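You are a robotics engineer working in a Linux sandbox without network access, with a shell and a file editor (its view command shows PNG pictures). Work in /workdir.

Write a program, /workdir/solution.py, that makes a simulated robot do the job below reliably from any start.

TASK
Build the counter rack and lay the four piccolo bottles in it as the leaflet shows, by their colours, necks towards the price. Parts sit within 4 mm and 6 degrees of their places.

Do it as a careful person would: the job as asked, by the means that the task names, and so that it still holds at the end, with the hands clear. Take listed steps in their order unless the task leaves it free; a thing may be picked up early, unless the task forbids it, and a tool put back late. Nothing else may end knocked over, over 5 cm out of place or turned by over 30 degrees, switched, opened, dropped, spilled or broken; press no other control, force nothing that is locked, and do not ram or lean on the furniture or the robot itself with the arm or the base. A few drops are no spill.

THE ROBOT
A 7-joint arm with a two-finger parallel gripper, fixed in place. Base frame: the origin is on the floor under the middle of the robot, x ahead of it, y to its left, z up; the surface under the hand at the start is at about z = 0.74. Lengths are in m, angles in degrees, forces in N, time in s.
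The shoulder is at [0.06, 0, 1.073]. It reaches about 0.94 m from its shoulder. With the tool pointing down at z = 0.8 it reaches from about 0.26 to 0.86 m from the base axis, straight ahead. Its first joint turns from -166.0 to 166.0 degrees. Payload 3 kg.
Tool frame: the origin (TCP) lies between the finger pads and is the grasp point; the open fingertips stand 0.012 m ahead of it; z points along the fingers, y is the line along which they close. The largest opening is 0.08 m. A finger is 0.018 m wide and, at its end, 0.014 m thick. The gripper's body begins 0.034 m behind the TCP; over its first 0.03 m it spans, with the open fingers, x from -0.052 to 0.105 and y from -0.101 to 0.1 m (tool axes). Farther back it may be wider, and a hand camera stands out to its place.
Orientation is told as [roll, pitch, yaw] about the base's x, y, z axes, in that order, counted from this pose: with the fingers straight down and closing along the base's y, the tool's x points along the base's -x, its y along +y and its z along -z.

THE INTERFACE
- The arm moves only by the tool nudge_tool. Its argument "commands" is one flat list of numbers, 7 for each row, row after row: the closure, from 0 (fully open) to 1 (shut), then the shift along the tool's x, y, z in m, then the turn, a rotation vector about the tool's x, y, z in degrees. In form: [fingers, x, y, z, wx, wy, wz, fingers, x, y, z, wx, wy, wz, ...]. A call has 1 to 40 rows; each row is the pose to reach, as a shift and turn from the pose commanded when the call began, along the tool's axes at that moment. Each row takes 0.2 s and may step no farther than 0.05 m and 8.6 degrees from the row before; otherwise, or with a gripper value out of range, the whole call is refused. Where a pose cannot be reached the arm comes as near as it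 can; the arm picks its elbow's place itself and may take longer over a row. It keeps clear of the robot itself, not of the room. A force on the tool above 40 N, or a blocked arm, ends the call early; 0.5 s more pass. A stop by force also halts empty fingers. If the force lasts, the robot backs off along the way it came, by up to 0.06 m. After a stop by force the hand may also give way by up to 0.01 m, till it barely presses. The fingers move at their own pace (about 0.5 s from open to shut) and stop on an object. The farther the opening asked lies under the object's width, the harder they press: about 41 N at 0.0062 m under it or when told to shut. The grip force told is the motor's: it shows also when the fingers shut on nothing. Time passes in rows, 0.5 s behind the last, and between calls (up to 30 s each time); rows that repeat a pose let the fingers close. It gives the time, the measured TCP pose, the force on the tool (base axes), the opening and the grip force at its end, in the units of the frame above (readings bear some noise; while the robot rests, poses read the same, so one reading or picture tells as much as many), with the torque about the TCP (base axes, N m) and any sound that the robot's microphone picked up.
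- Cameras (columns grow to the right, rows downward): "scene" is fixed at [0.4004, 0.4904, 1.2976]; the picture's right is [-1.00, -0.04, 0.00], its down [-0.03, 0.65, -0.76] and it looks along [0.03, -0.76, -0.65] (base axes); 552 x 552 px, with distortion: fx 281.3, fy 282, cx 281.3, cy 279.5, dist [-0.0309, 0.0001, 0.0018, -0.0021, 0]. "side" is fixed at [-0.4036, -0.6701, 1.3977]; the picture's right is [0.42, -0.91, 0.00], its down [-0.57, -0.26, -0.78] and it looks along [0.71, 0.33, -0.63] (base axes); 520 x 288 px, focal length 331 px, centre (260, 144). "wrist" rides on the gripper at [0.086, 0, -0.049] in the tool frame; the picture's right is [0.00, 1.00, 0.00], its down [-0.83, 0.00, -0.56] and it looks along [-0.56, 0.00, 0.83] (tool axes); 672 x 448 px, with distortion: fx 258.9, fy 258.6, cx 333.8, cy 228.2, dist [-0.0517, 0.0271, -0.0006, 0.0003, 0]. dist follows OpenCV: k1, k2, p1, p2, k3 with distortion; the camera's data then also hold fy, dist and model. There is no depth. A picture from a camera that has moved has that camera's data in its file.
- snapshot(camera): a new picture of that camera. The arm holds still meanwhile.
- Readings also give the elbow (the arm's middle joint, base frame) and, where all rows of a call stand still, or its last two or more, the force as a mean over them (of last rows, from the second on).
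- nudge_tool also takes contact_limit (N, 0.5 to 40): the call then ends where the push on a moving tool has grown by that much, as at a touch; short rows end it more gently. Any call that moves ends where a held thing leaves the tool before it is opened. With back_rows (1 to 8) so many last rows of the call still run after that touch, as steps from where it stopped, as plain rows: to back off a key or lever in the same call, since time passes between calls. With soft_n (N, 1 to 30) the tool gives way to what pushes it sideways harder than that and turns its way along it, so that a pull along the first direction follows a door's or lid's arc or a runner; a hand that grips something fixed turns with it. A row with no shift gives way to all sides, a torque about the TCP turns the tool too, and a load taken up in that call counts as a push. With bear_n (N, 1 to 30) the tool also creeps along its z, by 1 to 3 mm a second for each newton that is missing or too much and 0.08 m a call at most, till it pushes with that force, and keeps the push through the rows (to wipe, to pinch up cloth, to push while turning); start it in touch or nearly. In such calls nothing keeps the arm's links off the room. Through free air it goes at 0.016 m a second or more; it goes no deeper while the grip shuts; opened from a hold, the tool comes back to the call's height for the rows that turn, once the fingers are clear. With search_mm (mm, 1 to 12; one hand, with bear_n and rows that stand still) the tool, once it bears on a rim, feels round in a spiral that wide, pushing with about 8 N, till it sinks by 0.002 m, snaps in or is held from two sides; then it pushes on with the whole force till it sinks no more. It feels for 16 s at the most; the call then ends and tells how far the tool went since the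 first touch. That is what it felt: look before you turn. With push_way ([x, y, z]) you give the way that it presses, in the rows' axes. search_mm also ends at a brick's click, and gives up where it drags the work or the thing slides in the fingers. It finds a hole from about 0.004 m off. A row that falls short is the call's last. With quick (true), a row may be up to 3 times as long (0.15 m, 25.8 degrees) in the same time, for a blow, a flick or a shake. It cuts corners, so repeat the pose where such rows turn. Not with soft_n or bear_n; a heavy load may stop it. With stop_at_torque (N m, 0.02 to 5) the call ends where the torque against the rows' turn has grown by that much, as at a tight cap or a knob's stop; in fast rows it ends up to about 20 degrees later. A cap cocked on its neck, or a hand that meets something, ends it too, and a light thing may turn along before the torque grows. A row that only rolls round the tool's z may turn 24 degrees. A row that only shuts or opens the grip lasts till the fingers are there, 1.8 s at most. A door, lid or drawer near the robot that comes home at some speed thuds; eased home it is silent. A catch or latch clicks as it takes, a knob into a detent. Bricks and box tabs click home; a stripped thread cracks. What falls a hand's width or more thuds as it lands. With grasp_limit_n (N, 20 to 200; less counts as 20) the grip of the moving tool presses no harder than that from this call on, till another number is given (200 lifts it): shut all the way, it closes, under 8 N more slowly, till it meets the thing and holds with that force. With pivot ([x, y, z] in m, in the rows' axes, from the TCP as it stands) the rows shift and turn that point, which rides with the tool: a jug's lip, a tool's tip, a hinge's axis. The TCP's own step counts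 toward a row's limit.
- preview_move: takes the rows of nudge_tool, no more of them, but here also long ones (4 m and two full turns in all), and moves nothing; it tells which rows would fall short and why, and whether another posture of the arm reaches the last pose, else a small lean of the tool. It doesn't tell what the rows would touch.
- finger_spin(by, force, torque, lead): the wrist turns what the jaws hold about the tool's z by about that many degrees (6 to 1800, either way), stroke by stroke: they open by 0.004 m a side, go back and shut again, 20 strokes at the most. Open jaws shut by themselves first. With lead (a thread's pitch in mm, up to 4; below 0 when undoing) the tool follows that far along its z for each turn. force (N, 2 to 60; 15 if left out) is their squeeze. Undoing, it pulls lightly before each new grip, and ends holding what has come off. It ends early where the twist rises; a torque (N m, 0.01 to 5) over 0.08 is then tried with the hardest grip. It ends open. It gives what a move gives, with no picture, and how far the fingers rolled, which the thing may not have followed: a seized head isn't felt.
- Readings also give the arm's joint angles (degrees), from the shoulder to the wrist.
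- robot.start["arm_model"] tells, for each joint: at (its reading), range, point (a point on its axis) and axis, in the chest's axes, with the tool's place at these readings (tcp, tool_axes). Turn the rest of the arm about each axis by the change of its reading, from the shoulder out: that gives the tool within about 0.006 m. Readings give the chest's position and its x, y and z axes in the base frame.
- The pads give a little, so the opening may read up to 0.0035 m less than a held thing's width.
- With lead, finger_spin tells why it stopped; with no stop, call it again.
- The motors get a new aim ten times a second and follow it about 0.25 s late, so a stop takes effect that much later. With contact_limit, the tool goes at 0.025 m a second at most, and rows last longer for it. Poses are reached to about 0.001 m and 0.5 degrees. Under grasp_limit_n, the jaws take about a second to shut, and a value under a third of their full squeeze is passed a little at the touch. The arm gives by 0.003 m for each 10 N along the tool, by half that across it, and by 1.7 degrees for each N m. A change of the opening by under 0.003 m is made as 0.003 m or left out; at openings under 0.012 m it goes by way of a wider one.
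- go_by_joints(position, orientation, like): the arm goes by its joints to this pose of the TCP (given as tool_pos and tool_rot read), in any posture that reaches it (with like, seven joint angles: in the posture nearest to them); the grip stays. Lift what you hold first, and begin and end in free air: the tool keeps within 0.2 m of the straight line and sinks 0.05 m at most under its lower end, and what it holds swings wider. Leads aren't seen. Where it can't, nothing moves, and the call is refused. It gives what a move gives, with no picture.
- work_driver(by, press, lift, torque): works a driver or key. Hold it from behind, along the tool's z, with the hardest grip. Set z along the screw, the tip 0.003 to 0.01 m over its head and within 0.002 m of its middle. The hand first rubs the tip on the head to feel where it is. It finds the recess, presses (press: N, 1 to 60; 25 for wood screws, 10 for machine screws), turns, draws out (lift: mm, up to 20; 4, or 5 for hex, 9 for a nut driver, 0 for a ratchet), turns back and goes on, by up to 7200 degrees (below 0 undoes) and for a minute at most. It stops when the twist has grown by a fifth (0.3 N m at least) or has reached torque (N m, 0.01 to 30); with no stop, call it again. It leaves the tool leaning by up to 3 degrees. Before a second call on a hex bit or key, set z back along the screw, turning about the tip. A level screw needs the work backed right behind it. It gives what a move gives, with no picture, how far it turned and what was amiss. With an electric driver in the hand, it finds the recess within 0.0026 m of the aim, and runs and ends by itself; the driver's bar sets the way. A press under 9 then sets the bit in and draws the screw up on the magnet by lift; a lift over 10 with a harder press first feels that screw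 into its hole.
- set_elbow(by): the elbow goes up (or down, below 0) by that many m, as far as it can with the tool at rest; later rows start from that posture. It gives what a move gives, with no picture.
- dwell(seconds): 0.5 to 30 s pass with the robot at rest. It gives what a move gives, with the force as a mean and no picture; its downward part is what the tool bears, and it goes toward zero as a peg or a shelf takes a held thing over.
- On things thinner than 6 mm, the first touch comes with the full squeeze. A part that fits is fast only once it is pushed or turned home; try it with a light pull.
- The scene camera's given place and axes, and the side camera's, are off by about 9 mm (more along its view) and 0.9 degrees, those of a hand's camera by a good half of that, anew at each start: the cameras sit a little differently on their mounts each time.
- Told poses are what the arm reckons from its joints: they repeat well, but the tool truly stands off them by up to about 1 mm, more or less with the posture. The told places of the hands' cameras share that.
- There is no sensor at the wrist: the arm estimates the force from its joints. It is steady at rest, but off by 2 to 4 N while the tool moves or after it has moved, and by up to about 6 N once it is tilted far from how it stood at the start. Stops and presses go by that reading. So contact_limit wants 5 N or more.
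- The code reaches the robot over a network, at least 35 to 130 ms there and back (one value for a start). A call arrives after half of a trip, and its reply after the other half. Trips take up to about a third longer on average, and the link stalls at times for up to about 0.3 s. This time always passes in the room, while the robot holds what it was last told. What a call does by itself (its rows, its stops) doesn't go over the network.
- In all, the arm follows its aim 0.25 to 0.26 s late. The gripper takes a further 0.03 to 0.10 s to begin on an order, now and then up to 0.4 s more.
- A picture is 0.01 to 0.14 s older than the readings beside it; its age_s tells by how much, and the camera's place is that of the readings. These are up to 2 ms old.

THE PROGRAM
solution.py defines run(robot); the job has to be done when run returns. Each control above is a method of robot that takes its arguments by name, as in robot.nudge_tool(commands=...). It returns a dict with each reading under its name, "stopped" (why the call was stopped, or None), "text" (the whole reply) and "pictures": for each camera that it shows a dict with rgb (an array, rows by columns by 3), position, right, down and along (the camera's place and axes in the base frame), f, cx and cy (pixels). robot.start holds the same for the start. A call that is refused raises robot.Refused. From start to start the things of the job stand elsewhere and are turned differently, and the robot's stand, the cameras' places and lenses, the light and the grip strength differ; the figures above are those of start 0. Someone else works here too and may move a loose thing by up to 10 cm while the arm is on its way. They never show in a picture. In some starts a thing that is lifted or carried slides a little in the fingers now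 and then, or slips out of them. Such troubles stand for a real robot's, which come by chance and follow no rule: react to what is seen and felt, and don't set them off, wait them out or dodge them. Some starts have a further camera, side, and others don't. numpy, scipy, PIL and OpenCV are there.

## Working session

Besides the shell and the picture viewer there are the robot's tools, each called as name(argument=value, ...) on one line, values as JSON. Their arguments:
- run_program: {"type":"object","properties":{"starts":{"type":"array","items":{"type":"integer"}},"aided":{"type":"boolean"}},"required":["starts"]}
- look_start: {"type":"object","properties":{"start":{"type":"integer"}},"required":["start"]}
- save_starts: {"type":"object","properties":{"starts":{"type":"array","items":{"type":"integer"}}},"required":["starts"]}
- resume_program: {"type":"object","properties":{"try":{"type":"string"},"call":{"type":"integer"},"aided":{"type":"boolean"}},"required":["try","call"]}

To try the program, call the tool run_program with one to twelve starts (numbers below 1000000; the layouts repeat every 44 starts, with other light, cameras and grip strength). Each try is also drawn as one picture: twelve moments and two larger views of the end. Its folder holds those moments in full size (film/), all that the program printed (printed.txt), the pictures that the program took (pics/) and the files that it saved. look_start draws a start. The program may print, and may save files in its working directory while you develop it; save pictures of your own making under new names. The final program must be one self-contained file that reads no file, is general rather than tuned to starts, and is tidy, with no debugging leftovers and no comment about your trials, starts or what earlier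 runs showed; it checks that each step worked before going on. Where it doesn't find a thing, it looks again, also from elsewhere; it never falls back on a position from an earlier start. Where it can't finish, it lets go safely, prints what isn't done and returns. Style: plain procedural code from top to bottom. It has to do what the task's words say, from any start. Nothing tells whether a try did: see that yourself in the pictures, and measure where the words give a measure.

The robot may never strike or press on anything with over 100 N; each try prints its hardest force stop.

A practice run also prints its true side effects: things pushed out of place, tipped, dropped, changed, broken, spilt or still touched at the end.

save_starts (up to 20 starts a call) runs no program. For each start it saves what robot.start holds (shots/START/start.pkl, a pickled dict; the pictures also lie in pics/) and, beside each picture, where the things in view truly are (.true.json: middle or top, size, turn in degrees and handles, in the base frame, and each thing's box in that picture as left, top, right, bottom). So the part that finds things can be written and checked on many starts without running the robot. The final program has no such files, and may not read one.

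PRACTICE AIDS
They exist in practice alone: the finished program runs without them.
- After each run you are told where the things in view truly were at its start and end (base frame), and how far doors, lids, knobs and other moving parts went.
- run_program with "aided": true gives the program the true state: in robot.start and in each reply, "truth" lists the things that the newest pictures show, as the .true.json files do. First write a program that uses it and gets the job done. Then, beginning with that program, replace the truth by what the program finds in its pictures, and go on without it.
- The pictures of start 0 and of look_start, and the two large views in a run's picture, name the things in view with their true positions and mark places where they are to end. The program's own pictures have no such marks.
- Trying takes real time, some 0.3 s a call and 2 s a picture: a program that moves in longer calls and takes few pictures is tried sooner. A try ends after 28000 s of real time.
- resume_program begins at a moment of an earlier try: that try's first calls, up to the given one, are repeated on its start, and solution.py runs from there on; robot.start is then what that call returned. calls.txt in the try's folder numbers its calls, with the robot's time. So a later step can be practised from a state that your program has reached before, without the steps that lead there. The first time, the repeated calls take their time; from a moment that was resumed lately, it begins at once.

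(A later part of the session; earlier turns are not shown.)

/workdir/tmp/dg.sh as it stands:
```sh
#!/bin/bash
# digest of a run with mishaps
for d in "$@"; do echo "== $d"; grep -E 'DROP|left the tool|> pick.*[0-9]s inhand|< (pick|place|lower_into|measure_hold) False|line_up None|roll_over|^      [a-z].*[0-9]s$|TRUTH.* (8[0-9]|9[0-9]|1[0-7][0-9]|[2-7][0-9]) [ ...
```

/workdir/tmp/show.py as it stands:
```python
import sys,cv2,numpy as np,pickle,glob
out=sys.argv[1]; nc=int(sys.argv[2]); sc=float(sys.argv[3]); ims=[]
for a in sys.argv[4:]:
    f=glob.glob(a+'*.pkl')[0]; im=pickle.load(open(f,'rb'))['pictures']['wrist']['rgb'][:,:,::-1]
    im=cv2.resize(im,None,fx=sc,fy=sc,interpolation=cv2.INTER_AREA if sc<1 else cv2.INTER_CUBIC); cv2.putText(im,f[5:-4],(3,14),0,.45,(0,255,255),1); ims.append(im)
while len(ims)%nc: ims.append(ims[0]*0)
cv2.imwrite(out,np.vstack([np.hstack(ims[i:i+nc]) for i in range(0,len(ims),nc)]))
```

run_program(starts=[144,145,146,147,148,149,150,151], aided=true)

```text
start 144: the program ran to its end; ended at 494 s after 226 calls; force stops 0; side effects: none; picture: runs/043_start144/film.png
truly, at the start (base frame, m): rack plinth middle [0.303, 0.403, 0.767], turned -97.0 degrees; rack post middle [0.58, 0.321, 0.798], turned -55.0 degrees; rack post middle [0.614, 0.272, 0.798], turned -55.0 degrees; rack post middle [0.648, 0.222, 0.798], turned -55.0 degrees; rack post middle [0.683, 0.173, 0.798], turned -55.0 degrees; low cradle rail middle [0.557, 0.195, 0.762], turned -55.0 degrees; tall cradle rail middle [0.484, 0.144, 0.768], turned -55.0 degrees; piccolo bottle middle [0.061, 0.631, 0.775], turned 36.0 degrees; piccolo bottle middle [0.001, 0.588, 0.775], turned 36.0 degrees; piccolo bottle middle [0.122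, 0.674, 0.775], turned 36.0 degrees; piccolo bottle middle [0.182, 0.717, 0.775], turned 36.0 degrees; leaflet middle [0.474, 0.728, 0.873], turned -46.0 degrees; parts board middle [0.549, 0.19, 0.754], turned -55.0 degrees; parts board middle [0.091, 0.65, 0.747], turned -54.0 degrees
truly, at the end (base frame, m): rack plinth middle [0.304, 0.402, 0.767], turned -98.0 degrees; rack post middle [0.233, 0.311, 0.807], turned 172.0 degrees; rack post middle [0.262, 0.509, 0.807], turned -17.0 degrees; rack post middle [0.346, 0.295, 0.807], turned 146.0 degrees; rack post middle [0.374, 0.493, 0.807], turned -18.0 degrees; low cradle rail middle [0.557, 0.195, 0.762], turned -55.0 degrees; tall cradle rail middle [0.485, 0.144, 0.768], turned -55.0 degrees; piccolo bottle middle [0.061, 0.631, 0.775], turned 36.0 degrees; piccolo bottle middle [0.001, 0.588, 0.775], turned 36.0 degrees; piccolo bottle middle [0.122, 0.674, 0.775], turned 36.0 degrees; piccolo bottle middle [0.182, 0.717, 0.775], turned 36.0 degrees; parts board middle [0.551, 0.19, 0.754], turned -55.0 degrees; leaflet middle [0.474, 0.728, 0.873], turned -46.0 degrees
Not done: step 1, a green bottle.
Not done: step 2, a pink bottle.
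Not done: step 7, a low rail.
Not done: step 8, a tall rail.
Not done: step 9, a pink bottle.
Not done: step 10, a green bottle.
placed 4 pics 57 cpu 128 drops 2 setbacks 2

start 145: the program ran to its end; ended at 1488 s after 535 calls; force stops 0; side effects: cr post on the floor; picture: runs/043_start145/film.png
truly, at the start (base frame, m): rack plinth middle [0.369, 0.439, 0.767], turned 141.0 degrees; rack post middle [0.6, 0.342, 0.798], turned -48.0 degrees; rack post middle [0.64, 0.297, 0.798], turned -48.0 degrees; rack post middle [0.68, 0.253, 0.798], turned -48.0 degrees; rack post middle [0.72, 0.208, 0.798], turned -48.0 degrees; low cradle rail middle [0.593, 0.215, 0.762], turned -48.0 degrees; tall cradle rail middle [0.526, 0.155, 0.768], turned -48.0 degrees; piccolo bottle middle [0.141, 0.647, 0.775], turned 44.0 degrees; piccolo bottle middle [0.088, 0.596, 0.775], turned 44.0 degrees; piccolo bottle middle [0.195, 0.698, 0.775], turned 44.0 degrees; piccolo bottle middle [0.248, 0.749, 0.775], turned 44.0 degrees; parts board middle [0.586, 0.208, 0.754], turned -48.0 degrees; leaflet middle [0.652, 0.595, 0.873], turned -48.0 degrees
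truly, at the end (base frame, m): rack plinth middle [0.369, 0.439, 0.767], turned 141.0 degrees; rack post middle [0.412, 0.194, 0.01], turned 89.0 degrees; rack post middle [0.327, 0.546, 0.807], turned -9.0 degrees; rack post middle [0.483, 0.421, 0.807], turned -26.0 degrees; rack post middle [0.412, 0.333, 0.807], turned -29.0 degrees; low cradle rail middle [0.593, 0.215, 0.762], turned -48.0 degrees; tall cradle rail middle [0.526, 0.155, 0.768], turned -48.0 degrees; piccolo bottle middle [0.141, 0.647, 0.775], turned 44.0 degrees; piccolo bottle middle [0.088, 0.596, 0.775], turned 44.0 degrees; piccolo bottle middle [0.195, 0.698, 0.775], turned 44.0 degrees; piccolo bottle middle [0.248, 0.749, 0.775], turned 44.0 degrees; leaflet middle [0.699, 0.63, 0.873], turned -41.0 degrees; parts board middle [0.586, 0.208, 0.754], turned -48.0 degrees
Not done: step 1, a green bottle.
Not done: step 2, a pink bottle.
Not done: step 4, a post.
Not done: step 7, a low rail.
Not done: step 8, a tall rail.
Not done: step 9, a pink bottle.
Not done: step 10, a green bottle.
placed 3 pics 153 cpu 574 drops 2 setbacks 32

start 146: the program ran to its end; ended at 358 s after 200 calls; force stops 0; side effects: none; picture: runs/043_start146/film.png
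truly, at the start (base frame, m): rack plinth middle [0.448, 0.37, 0.767], turned -12.0 degrees; rack post middle [0.698, 0.292, 0.798], turned -44.0 degrees; rack post middle [0.741, 0.25, 0.798], turned -44.0 degrees; rack post middle [0.784, 0.208, 0.798], turned -44.0 degrees; rack post middle [0.827, 0.166, 0.798], turned -44.0 degrees; low cradle rail middle [0.699, 0.165, 0.762], turned -44.0 degrees; tall cradle rail middle [0.612, 0.115, 0.768], turned -76.0 degrees; piccolo bottle middle [0.147, 0.605, 0.775], turned 53.0 degrees; piccolo bottle middle [0.103, 0.545, 0.775], turned 53.0 degrees; piccolo bottle middle [0.192, 0.664, 0.775], turned 53.0 degrees; piccolo bottle middle [0.236, 0.723, 0.775], turned 53.0 degrees; parts board middle [0.692, 0.157, 0.754], turned -44.0 degrees
truly, at the end (base frame, m): rack plinth middle [0.448, 0.37, 0.767], turned -12.0 degrees; rack post middle [0.557, 0.405, 0.807], turned -19.0 degrees; rack post middle [0.338, 0.336, 0.807], turned -136.0 degrees; rack post middle [0.362, 0.447, 0.807], turned -13.0 degrees; rack post middle [0.533, 0.293, 0.807], turned -8.0 degrees; low cradle rail middle [0.716, 0.123, 0.764], turned -44.0 degrees; tall cradle rail middle [0.612, 0.115, 0.768], turned -76.0 degrees; piccolo bottle middle [0.147, 0.605, 0.775], turned 53.0 degrees; piccolo bottle middle [0.103, 0.545, 0.775], turned 53.0 degrees; piccolo bottle middle [0.192, 0.664, 0.775], turned 53.0 degrees; piccolo bottle middle [0.236, 0.723, 0.775], turned 53.0 degrees; leaflet middle [0.605, 0.653, 0.873], turned -45.0 degrees; parts board middle [0.692, 0.157, 0.754], turned -44.0 degrees
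Not done: step 1, a green bottle.
Not done: step 2, a pink bottle.
Not done: step 7, a low rail.
Not done: step 8, a tall rail.
Not done: step 9, a pink bottle.
Not done: step 10, a green bottle.
placed 4 pics 47 cpu 55 drops 2 setbacks 5

start 147: the program ran to its end; ended at 430 s after 222 calls; force stops 0; side effects: none; picture: runs/043_start147/film.png
truly, at the start (base frame, m): rack plinth middle [0.374, 0.396, 0.767], turned 125.0 degrees; rack post middle [0.614, 0.265, 0.798], turned -50.0 degrees; rack post middle [0.653, 0.219, 0.798], turned -50.0 degrees; rack post middle [0.692, 0.173, 0.798], turned -50.0 degrees; rack post middle [0.731, 0.128, 0.798], turned -50.0 degrees; low cradle rail middle [0.604, 0.138, 0.762], turned -50.0 degrees; tall cradle rail middle [0.535, 0.08, 0.768], turned -50.0 degrees; piccolo bottle middle [0.11, 0.574, 0.775], turned 53.0 degrees; piccolo bottle middle [0.066, 0.514, 0.775], turned 53.0 degrees; piccolo bottle middle [0.154, 0.633, 0.775], turned 53.0 degrees; piccolo bottle middle [0.198, 0.693, 0.775], turned 53.0 degrees; parts board middle [0.596, 0.132, 0.754], turned -50.0 degrees
truly, at the end (base frame, m): rack plinth middle [0.375, 0.396, 0.767], turned 125.0 degrees; rack post middle [0.526, 0.345, 0.75], turned 172.0 degrees; rack post middle [0.27, 0.444, 0.807], turned 162.0 degrees; rack post middle [0.363, 0.51, 0.807], turned 0.0 degrees; rack post middle [0.478, 0.347, 0.807], turned -26.0 degrees; low cradle rail middle [0.603, 0.137, 0.762], turned -49.0 degrees; tall cradle rail middle [0.535, 0.08, 0.768], turned -50.0 degrees; piccolo bottle middle [0.11, 0.574, 0.775], turned 53.0 degrees; piccolo bottle middle [0.066, 0.514, 0.775], turned 53.0 degrees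; piccolo bottle middle [0.154, 0.633, 0.775], turned 53.0 degrees; piccolo bottle middle [0.198, 0.693, 0.775], turned 53.0 degrees; parts board middle [0.596, 0.132, 0.754], turned -50.0 degrees
Not done: step 1, a green bottle.
Not done: step 2, a pink bottle.
Not done: step 3, a post.
Not done: step 7, a low rail.
Not done: step 8, a tall rail.
Not done: step 9, a pink bottle.
Not done: step 10, a green bottle.
placed 3 pics 66 cpu 112 drops 2 setbacks 33

start 148: the program ran to its end; ended at 759 s after 429 calls; force stops 0; side effects: none; picture: runs/043_start148/film.png
truly, at the start (base frame, m): rack plinth middle [0.415, 0.39, 0.767], turned -161.0 degrees; rack post middle [0.655, 0.271, 0.798], turned -38.0 degrees; rack post middle [0.703, 0.234, 0.798], turned -38.0 degrees; rack post middle [0.751, 0.198, 0.798], turned -38.0 degrees; rack post middle [0.798, 0.161, 0.798], turned -38.0 degrees; low cradle rail middle [0.672, 0.145, 0.762], turned -38.0 degrees; tall cradle rail middle [0.617, 0.073, 0.768], turned -38.0 degrees; piccolo bottle middle [0.141, 0.613, 0.775], turned 37.0 degrees; piccolo bottle middle [0.082, 0.568, 0.775], turned 37.0 degrees; piccolo bottle middle [0.2, 0.657, 0.775], turned 37.0 degrees; piccolo bottle middle [0.259, 0.702, 0.775], turned 37.0 degrees; parts board middle [0.666, 0.137, 0.754], turned -38.0 degrees
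truly, at the end (base frame, m): rack plinth middle [0.416, 0.389, 0.767], turned -160.0 degrees; rack post middle [0.618, 0.431, 0.75], turned 79.0 degrees; rack post middle [0.303, 0.409, 0.807], turned -45.0 degrees; rack post middle [0.491, 0.476, 0.807], turned 10.0 degrees; rack post middle [0.53, 0.369, 0.807], turned 0.0 degrees; low cradle rail middle [0.672, 0.145, 0.762], turned -38.0 degrees; tall cradle rail middle [0.617, 0.073, 0.768], turned -38.0 degrees; piccolo bottle middle [0.141, 0.613, 0.775], turned 37.0 degrees; piccolo bottle middle [0.082, 0.568, 0.775], turned 37.0 degrees; piccolo bottle middle [0.2, 0.657, 0.775], turned 37.0 degrees; piccolo bottle middle [0.259, 0.702, 0.775], turned 37.0 degrees; leaflet middle [0.599, 0.682, 0.873], turned -35.0 degrees; parts board middle [0.666, 0.137, 0.754], turned -38.0 degrees
Not done: step 1, a green bottle.
Not done: step 2, a pink bottle.
Not done: step 4, a post.
Not done: step 7, a low rail.
Not done: step 8, a tall rail.
Not done: step 9, a pink bottle.
Not done: step 10, a green bottle.
placed 3 pics 69 cpu 133 drops 2 setbacks 32

start 149: the program ran to its end; ended at 384 s after 184 calls; force stops 0; side effects: none; picture: runs/043_start149/film.png
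truly, at the start (base frame, m): rack plinth middle [0.319, 0.401, 0.767], turned -15.0 degrees; rack post middle [0.589, 0.31, 0.798], turned -50.0 degrees; rack post middle [0.627, 0.264, 0.798], turned -50.0 degrees; rack post middle [0.666, 0.218, 0.798], turned -50.0 degrees; rack post middle [0.704, 0.172, 0.798], turned -50.0 degrees; low cradle rail middle [0.577, 0.184, 0.762], turned -50.0 degrees; tall cradle rail middle [0.508, 0.126, 0.768], turned -50.0 degrees; piccolo bottle middle [0.054, 0.638, 0.775], turned 48.0 degrees; piccolo bottle middle [0.004, 0.583, 0.775], turned 48.0 degrees; piccolo bottle middle [0.103, 0.693, 0.775], turned 48.0 degrees; piccolo bottle middle [0.153, 0.747, 0.775], turned 48.0 degrees; parts board middle [0.57, 0.177, 0.754], turned -50.0 degrees
truly, at the end (base frame, m): rack plinth middle [0.319, 0.401, 0.767], turned -15.0 degrees; rack post middle [0.207, 0.371, 0.807], turned -46.0 degrees; rack post middle [0.238, 0.482, 0.807], turned -68.0 degrees; rack post middle [0.43, 0.429, 0.807], turned -11.0 degrees; rack post middle [0.4, 0.32, 0.807], turned -20.0 degrees; low cradle rail middle [0.577, 0.183, 0.762], turned -50.0 degrees; tall cradle rail middle [0.508, 0.126, 0.768], turned -50.0 degrees; piccolo bottle middle [0.054, 0.638, 0.775], turned 48.0 degrees; piccolo bottle middle [0.004, 0.583, 0.775], turned 48.0 degrees; piccolo bottle middle [0.103, 0.693, 0.775], turned 48.0 degrees; piccolo bottle middle [0.153, 0.747, 0.775], turned 48.0 degrees; leaflet middle [0.508, 0.7, 0.873], turned -37.0 degrees; parts board middle [0.569, 0.177, 0.754], turned -50.0 degrees
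Not done: step 1, a green bottle.
Not done: step 2, a pink bottle.
Not done: step 7, a low rail.
Not done: step 8, a tall rail.
Not done: step 9, a pink bottle.
Not done: step 10, a green bottle.
placed 4 pics 45 cpu 73 drops 2 setbacks 1

start 150: the program ran to its end; ended at 1221 s after 365 calls; force stops 0; side effects: none; picture: runs/043_start150/film.png
truly, at the start (base frame, m): rack plinth middle [0.498, 0.118, 0.767], turned 24.0 degrees; rack post middle [0.619, -0.086, 0.798], turned -83.0 degrees; rack post middle [0.627, -0.146, 0.798], turned -83.0 degrees; rack post middle [0.634, -0.205, 0.798], turned -83.0 degrees; rack post middle [0.642, -0.265, 0.798], turned -83.0 degrees; low cradle rail middle [0.541, -0.187, 0.762], turned -83.0 degrees; tall cradle rail middle [0.452, -0.198, 0.768], turned -83.0 degrees; piccolo bottle middle [0.483, 0.421, 0.775], turned 5.0 degrees; piccolo bottle middle [0.409, 0.414, 0.775], turned 5.0 degrees; piccolo bottle middle [0.556, 0.427, 0.775], turned 5.0 degrees; piccolo bottle middle [0.63, 0.434, 0.775], turned 5.0 degrees; parts board middle [0.518, 0.422, 0.747], turned -85.0 degrees; leaflet middle [0.84, 0.196, 0.873], turned -89.0 degrees
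truly, at the end (base frame, m): rack plinth middle [0.499, 0.12, 0.767], turned 24.0 degrees; rack post middle [0.889, -0.077, 0.75], turned -175.0 degrees; rack post middle [0.43, 0.028, 0.807], turned 38.0 degrees; rack post middle [0.567, 0.212, 0.807], turned -55.0 degrees; rack post middle [0.612, 0.109, 0.807], turned -33.0 degrees; low cradle rail middle [0.541, -0.187, 0.762], turned -83.0 degrees; tall cradle rail middle [0.452, -0.198, 0.768], turned -83.0 degrees; piccolo bottle middle [0.483, 0.421, 0.775], turned 5.0 degrees; piccolo bottle middle [0.409, 0.414, 0.775], turned 5.0 degrees; piccolo bottle middle [0.556, 0.427, 0.775], turned 5.0 degrees; piccolo bottle middle [0.63, 0.434, 0.775], turned 5.0 degrees; parts board middle [0.531, -0.188, 0.754], turned -83.0 degrees; leaflet middle [0.84, 0.196, 0.873], turned -89.0 degrees
Not done: step 1, a green bottle.
Not done: step 2, a pink bottle.
Not done: step 3, a post.
Not done: step 7, a low rail.
Not done: step 8, a tall rail.
Not done: step 9, a pink bottle.
Not done: step 10, a green bottle.
placed 3 pics 123 cpu 687 drops 2 setbacks 34

start 151: the program ran to its end; ended at 575 s after 264 calls; force stops 0; side effects: none; picture: runs/043_start151/film.png
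truly, at the start (base frame, m): rack plinth middle [0.332, 0.37, 0.767], turned -134.0 degrees; rack post middle [0.576, 0.316, 0.798], turned -54.0 degrees; rack post middle [0.61, 0.267, 0.798], turned -54.0 degrees; rack post middle [0.645, 0.219, 0.798], turned -54.0 degrees; rack post middle [0.68, 0.17, 0.798], turned -54.0 degrees; low cradle rail middle [0.564, 0.206, 0.762], turned 106.0 degrees; tall cradle rail middle [0.482, 0.138, 0.768], turned -54.0 degrees; piccolo bottle middle [0.119, 0.554, 0.775], turned 41.0 degrees; piccolo bottle middle [0.063, 0.505, 0.775], turned 41.0 degrees; piccolo bottle middle [0.175, 0.602, 0.775], turned 41.0 degrees; piccolo bottle middle [0.231, 0.651, 0.775], turned 41.0 degrees; parts board middle [0.547, 0.185, 0.754], turned -54.0 degrees
truly, at the end (base frame, m): rack plinth middle [0.332, 0.37, 0.767], turned -134.0 degrees; rack post middle [0.434, 0.341, 0.75], turned 141.0 degrees; rack post middle [0.36, 0.481, 0.807], turned 19.0 degrees; rack post middle [0.442, 0.402, 0.807], turned 5.0 degrees; rack post middle [0.222, 0.337, 0.807], turned -8.0 degrees; low cradle rail middle [0.566, 0.204, 0.762], turned 105.0 degrees; tall cradle rail middle [0.484, 0.137, 0.768], turned -55.0 degrees; piccolo bottle middle [0.119, 0.554, 0.775], turned 41.0 degrees; piccolo bottle middle [0.063, 0.505, 0.775], turned 41.0 degrees; piccolo bottle middle [0.175, 0.602, 0.775], turned 41.0 degrees; piccolo bottle middle [0.231, 0.651, 0.775], turned 41.0 degrees; parts board middle [0.549, 0.183, 0.754], turned -55.0 degrees
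Not done: step 1, a green bottle.
Not done: step 2, a pink bottle.
Not done: step 4, a post.
Not done: step 7, a low rail.
Not done: step 8, a tall rail.
Not done: step 9, a pink bottle.
Not done: step 10, a green bottle.
placed 3 pics 78 cpu 182 drops 2 setbacks 33
```

```bash
cd /workdir && for s in 145 147 148 150 151; do N=22 tmp/dg.sh runs/043_start$s | grep -v 'find_rack\|inhand(-\?0.0 -\?0.0 17.0' | cut -c1-120; done
```

```text
== runs/043_start145
 DROP 4 0.063
  TRUTH rack post [0.673, 0.395, 0.75] -165.0 90 102
      post(672.7 393.7 750.8 | 89.1 0.1 14.3) m+0.03/140s
 DROP 4 0.045
      post(673.1 393.7 750.9 | 89.1 0.1 14.3) m+0.06/46s
 > pick plan 10.5 #3 o0.036 post(673.1 393.7 750.9 | 89.1 0.1 14.3) m+0.06/46s inhand(-12.6 -0.0 13.3 | -66.0 0.0 90.0)
 < pick False 
      post(672.8 393.6 750.9 | 89.1 0.1 14.5) m+0.09/43s
 > pick plan 14.5 #3 o0.036 post(672.8 393.6 750.9 | 89.1 0.1 14.5) m+0.09/43s inhand(-12.6 0.0 13.3 | -66.0 0.0 90.0)
 < pick False 
      post(672.8 393.3 750.9 | 89.1 0.1 14.5) m+0.07/42s
 > pick plan 18.5 #3 o0.036 post(672.8 393.3 750.9 | 89.1 0.1 14.5) m+0.07/42s inhand(-12.6 0.0 13.3 | -66.0 0.0 90.0)
 < pick False 
      post(672.7 393.9 750.8 | 89.9 0.0 14.8) m+0.06/43s
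 > pick plan 22.4 #3 o0.036 post(672.7 393.9 750.8 | 89.9 0.0 14.8) m+0.06/43s inhand(-12.6 0.0 13.4 | -66.0 0.0 90.0)
 < pick False 
      post(673.0 393.5 750.8 | 90.1 -0.1 14.7) m+0.08/43s
 > pick plan 26.4 #3 o0.036 post(673.0 393.5 750.8 | 90.1 -0.1 14.7) m+0.08/43s inhand(-12.7 -0.0 13.3 | -66.0 0.0 90.0)
 < pick False 
      post(673.1 393.7 750.9 | 90.3 -0.1 14.9) m+0.05/43s
== runs/043_start147
 DROP 5 0.028
  TRUTH rack post [0.526, 0.345, 0.75] 172.0 90 128
      post(525.5 344.5 752.4 | 90.7 0.3 171.9) m-0.01/155s
 DROP 5 0.043
  TRUTH rack post [0.609, 0.215, 0.766] -113.0 104 55
      post(525.9 344.2 752.4 | 90.7 0.3 172.0) m+0.02/52s
      post(608.6 215.8 765.1 | 78.0 -0.1 82.8) m-0.04/152s
 > pick plan 11.7 #3 o0.036 post(608.6 215.8 765.1 | 78.0 -0.1 82.8) m-0.04/152s inhand(-15.5 -0.0 6.9 | -114.0 0.0 -90.
   [144] search
 < plans []  
      post(525.0 344.6 751.6 | 90.1 0.1 171.6) m-0.08/154s
 < plans []  
      post(525.5 344.4 751.5 | 90.1 0.1 171.7) m+0.06/53s
 < plans []  
      post(525.0 344.8 751.7 | 90.1 0.1 171.8) m-0.00/55s
 < plans []  
      post(525.5 344.8 751.7 | 90.1 0.1 171.8) m+0.00/55s
 < plans []  
      post(525.3 344.9 751.8 | 90.1 0.0 171.8) m+0.02/54s
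 < plans []  
== runs/043_start148
      post(654.5 270.5 798.3 | -179.7 -0.2 -169.3) m+0.18/94s
      post(702.0 233.9 797.6 | -179.8 -0.3 -135.0) m+0.13/97s
      post(796.7 161.0 797.6 | 0.3 -0.0 -141.0) m+0.09/111s
 DROP 4 0.001
  TRUTH rack post [0.618, 0.431, 0.75] 79.0 90 171
      post(797.4 160.9 797.8 | 0.2 -0.1 -141.0) m+0.18/45s
      post(702.4 233.8 797.7 | -179.8 -0.3 -135.0) m+0.14/44s
      post(617.3 429.7 750.4 | 90.3 0.1 79.5) m+0.02/142s
 DROP 4 0.069
  TRUTH rack post [0.75, 0.269, 0.763] -49.0 90 68
      post(797.7 161.2 797.9 | 0.2 -0.1 -141.0) m+0.14/44s
      post(749.8 197.7 797.8 | -179.6 -0.1 135.9) m+0.13/136s
      post(749.3 269.0 762.5 | 90.2 -0.1 131.2) m+0.08/140s
      post(617.2 430.1 750.5 | 90.3 -0.1 79.6) m-0.01/146s
 > pick plan 9.9 #5 o0.036 post(617.2 430.1 750.5 | 90.3 -0.1 79.6) m-0.01/146s inhand(-12.6 0.0 13.4 | -114.0 0.0 -90.0
 < pick False 
== runs/043_start150
 DROP 5 0.018
  TRUTH rack post [0.889, -0.077, 0.75] -175.0 90 274
      post(641.8 -265.7 797.9 | 0.1 0.2 81.7) m+0.15/153s
      post(634.3 -206.0 797.9 | 179.9 -0.0 -139.9) m+0.15/145s
      post(627.1 -146.3 798.0 | 179.9 0.3 -137.1) m+0.14/146s
 DROP 5 0.069
  TRUTH rack post [0.659, -0.118, 0.759] 24.0 90 58
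      post(641.5 -265.2 798.8 | -0.1 0.2 -45.5) m+0.13/142s
      post(658.8 -118.6 758.6 | 90.7 0.3 23.3) m+0.02/149s
      post(887.8 -77.4 750.7 | 88.2 0.2 4.0) m-0.07/137s
 > pick plan 11.1 #4 o0.036 post(658.8 -118.6 758.6 | 90.7 0.3 23.3) m+0.02/149s inhand(-12.9 0.0 12.9 | -66.0 0.0 90.0)
   [166] search
 < plans []  
      post(883.7 -77.6 748.6 | 88.3 0.2 3.7) m-0.10/42s
 < plans []  
 < pick False 
      post(887.8 -77.8 751.0 | 91.7 0.1 6.8) m-0.09/118s
 < plans []  
== runs/043_start151
 DROP 4 0.063
 DROP 4 0.046
  TRUTH rack post [0.503, 0.29, 0.759] -32.0 90 87
      post(610.0 266.6 799.7 | -179.9 0.4 153.7) m+0.11/146s
      post(644.7 218.1 799.1 | -180.0 -0.2 -92.6) m+0.09/151s
      post(502.5 289.0 760.2 | 90.0 0.0 147.7) m-0.06/160s
 < plans []  
  TRUTH rack post [0.434, 0.341, 0.75] 141.0 90 84
      post(433.4 340.7 750.5 | 90.1 0.0 141.0) m-0.04/146s
 < plans []  
      post(433.8 340.9 750.8 | 89.9 -0.1 140.7) m-0.06/162s
 < plans []  
      post(433.4 341.3 750.8 | 89.9 -0.1 140.9) m-0.01/67s
 < plans []  
      post(433.8 341.6 750.7 | 89.9 -0.0 140.9) m-0.06/57s
 < plans []  
      post(433.7 341.6 750.6 | 89.9 -0.1 140.7) m-0.10/61s
 < plans []  
```

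```bash
cd /workdir && for s in 145 148; do echo $s; grep -E 'STOP|out of reach' runs/043_start$s/log.txt | sed -E 's/ q \[[^]]*\]//; s/the force on.*//'| cut -c1-190 | head -8; done; grep -A16 '> pick plan 9.9' runs/043_start148/log.txt | cut -c1-220; grep -B1 -A14 '> draw_clear' runs/043_start151/log.txt | head -20 | sed -E 's/ q \[[^]]*\]//; s/the force on.*//' | cut -c1-150; python - <<'E'
import glob,os
os.system('python tmp/show.py tmp/v.png 3 0.8 runs/043_start145/038 runs/043_start147/050 runs/043_start148/052 runs/043_start150/050 runs/043_start151/052 runs/043_start151/042')
E
```

```text
145
   [82] t 152.2 8 {'contact_limit': 10} [0.4806, 0.418, 0.8272] [-0.6, -3.2, 50.9] F [-0.6, 2.9, 0.0] w 0.0192 STOP stopped in row 8: 
   [135] t 234.3 8 {'contact_limit': 10} [0.4099, 0.3308, 0.8254] [-0.3, -3.1, 51.2] F [0.5, 1.7, -0.6] w 0.0192 STOP stopped in row 8: 
  [142] t 254.1 7 {'contact_limit': 14} [0.6615, 0.4412, 0.8568] [0.4, -24.6, -76.0] F [-0.8, 2.5, -1.6] w 0.0799 STOP stopped in row 6: 
  [152] t 279.3 7 {'contact_limit': 14} [0.6609, 0.4408, 0.8367] [0.1, -24.6, -75.6] F [0.7, 1.7, -3.2] w 0.0799 STOP stopped in row 6: 
  [165] t 307.7 2 {'contact_limit': 14} [0.6625, 0.4386, 0.8215] [0.3, -24.9, -75.6] F [-0.8, 0.4, -2.5] w 0.0359 STOP stopped in row 1: 
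  [181] t 339.4 2 {'contact_limit': 14} [0.662, 0.4353, 0.8149] [0.1, -23.8, -75.3] F [-0.1, 1.2, -1.3] w 0.0363 STOP stopped in row 1: 
  [197] t 372.6 2 {'contact_limit': 14} [0.6655, 0.4276, 0.7968] [0.2, -23.7, -75.3] F [0.5, 1.3, -1.0] w 0.0366 STOP stopped in row 2: 
  [214] t 407.6 10 {'contact_limit': 12} [0.6656, 0.424, 0.7881] [0.2, -23.6, -75.2] F [0.5, 1.1, -1.3] w 0.0359 STOP stopped in row 4: 
148
   [156] t 314.5 8 {'contact_limit': 10} [0.299, 0.4153, 0.8152] [-0.3, 67.4, 123.7] F [-2.3, 0.5, -0.7] w 0.0189 STOP stopped in row 8: 
 > pick plan 9.9 #5 o0.036 post(617.2 430.1 750.5 | 90.3 -0.1 79.6) m-0.01/146s inhand(-12.6 0.0 13.4 | -114.0 0.0 -90.0)
  [119] t 257.4 5  [0.529, 0.3721, 1.0501] [-0.2, 0.6, 64.2] F [-0.2, 0.2, -1.0] w 0.08 q [38, 10, 0, 109, -1, 62, -25]  
  [120] t 261.5 16  [0.6552, 0.4174, 1.0497] [0.1, -22.6, 162.8] F [-1.1, -1.5, -0.9] w 0.08 q [26, 58, 12, 31, 8, 106, -128]  
  [121] t 262.3 2  [0.6551, 0.4176, 1.0495] [0.1, -22.6, 162.8] F [-1.2, -1.3, -0.9] w 0.08 q [26, 58, 12, 31, 8, 106, -128]  
  [122] t 263.2 2  [0.6545, 0.4166, 1.0487] [0.3, -22.8, 163.4] F [-1.2, 0.6, 0.5] w 0.08 q [26, 59, 13, 29, 7, 107, -128]  
 < pick False cpu0.0 
 [123] t 264.4 3  [0.6545, 0.4167, 1.0488] [0.3, -22.8, 163.4] F [-1.4, 0.5, 0.5] w 0.08 q [26, 59, 13, 29, 7, 107, -128]  
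 > survey [0.65 0.42 1.05]
  [124] t 265.1 2  [0.6541, 0.4156, 1.0514] [0.3, -22.8, 163.3] F [-0.1, -0.2, -0.1] w 0.08 q [26, 60, 13, 28, 7, 108, -128]  
  [125] t 265.9 2  [0.6527, 0.4158, 1.0547] [0.3, -22.8, 163.3] F [-0.6, -0.3, -0.3] w 0.08 q [25, 58, 16, 31, 4, 107, -128]  
  [126] t 266.6 2  [0.6522, 0.4151, 1.0597] [0.2, -22.7, 163.3] F [-0.1, -0.8, -1.3] w 0.08 q [25, 58, 16, 30, 4, 108, -128]  
  [127] t 268.2 4  [0.5865, 0.3692, 1.0845] [0.1, -22.7, 163.3] F [0.3, 0.9, 2.7] w 0.08 q [13, 29, 22, 77, 7, 90, -130]  
  [128] t 272.8 20  [0.5916, 0.3765, 1.0839] [-0.1, 20.1, 32.6] F [0.6, 0.5, 0.6] w 0.08 q [32, 35, 6, 64, -2, 101, 4]  
  [129] pic 33
  < best_fit tall rail(616.8 71.9 746.3 | -0.1 -0.1 142.4) m+0.20/222  
  < best_fit low rail(672.9 142.6 744.2 | -1.3 0.3 142.4) m+0.13/187  
  < best_fit post(749.5 268.5 762.6 | 90.2 -0.1 131.2) m+0.05/47  
 < plans []  
 > draw_clear [post(502.5 289.0 760.2 | 90.0 0.0 147.7) m-0.06/160s]
  [148] t 295.0 5  [0.2222, 0.3327, 1.0499] [0.9, -1.9, 75.5] F [1.2, 2.1, 0.5] w 0.0796  
  [149] t 297.9 8  [0.4914, 0.2723, 1.051] [-0.2, -0.1, 57.9] F [1.3, 2.2, 0.1] w 0.0796  
  [150] t 307.9 7 {'contact_limit': 14} [0.4916, 0.2718, 0.8395] [-0.1, -0.1, 57.4] F [1.6, 0.3, -1.3] w 0.0796  
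  [151] pic 38
  < best_fit post(503.3 289.3 758.8 | 89.0 0.1 147.7) m-0.00/106  
  [152] t 309.7 3  [0.4916, 0.2719, 0.8393] [0.0, 0.4, 57.4] F [1.3, 1.5, 0.6] w 0.0288  
  [153] t 311.9 2 {'contact_limit': 14} [0.492, 0.2721, 0.8029] [-0.1, -1.1, 58.0] F [0.6, -0.1, 0.9] w 0.0288  
  [154] t 312.9 2 {'contact_limit': 14} [0.4928, 0.2711, 0.8028] [0.4, -1.2, 57.5] F [1.0, 1.5, -0.9] w 0.0288  
  [155] t 313.9 2 {'contact_limit': 14} [0.492, 0.2721, 0.8029] [0.0, -1.1, 57.5] F [1.4, 0.3, 0.8] w 0.0288  
  [156] t 316.3 9 {'contact_limit': 12} [0.4926, 0.2725, 0.7652] [0.2, -1.1, 58.0] F [0.6, 1.3, 5.9] w 0.0288  
  [157] t 317.7 3  [0.4927, 0.2731, 0.7651] [-0.1, -1.1, 58.1] F [1.4, 1.0, 5.2] w 0.0187  
  [158] t 319.1 4  [0.4924, 0.2722, 0.7714] [-0.3, -0.9, 58.0] F [1.0, 1.9, -1.6] w 0.0187  
  [159] t 321.3 8 {'contact_limit': 12} [0.468, 0.2894, 0.7726] [0.2, -1.0, 58.0] F [1.3, 0.3, -0.3] w 0.0187  
  [160] t 323.1 6 {'contact_limit': 8} [0.4681, 0.2892, 0.7692] [0.2, -1.0, 58.0] F [2.7, 1.8, 0.4] w 0.0187 STOP stopped in row 6: 
--
 < plans []  
 > draw_clear [post(433.4 340.7 750.5 | 90.1 0.0 141.0) m-0.04/146s]
 < draw_clear False cpu0.1 
```

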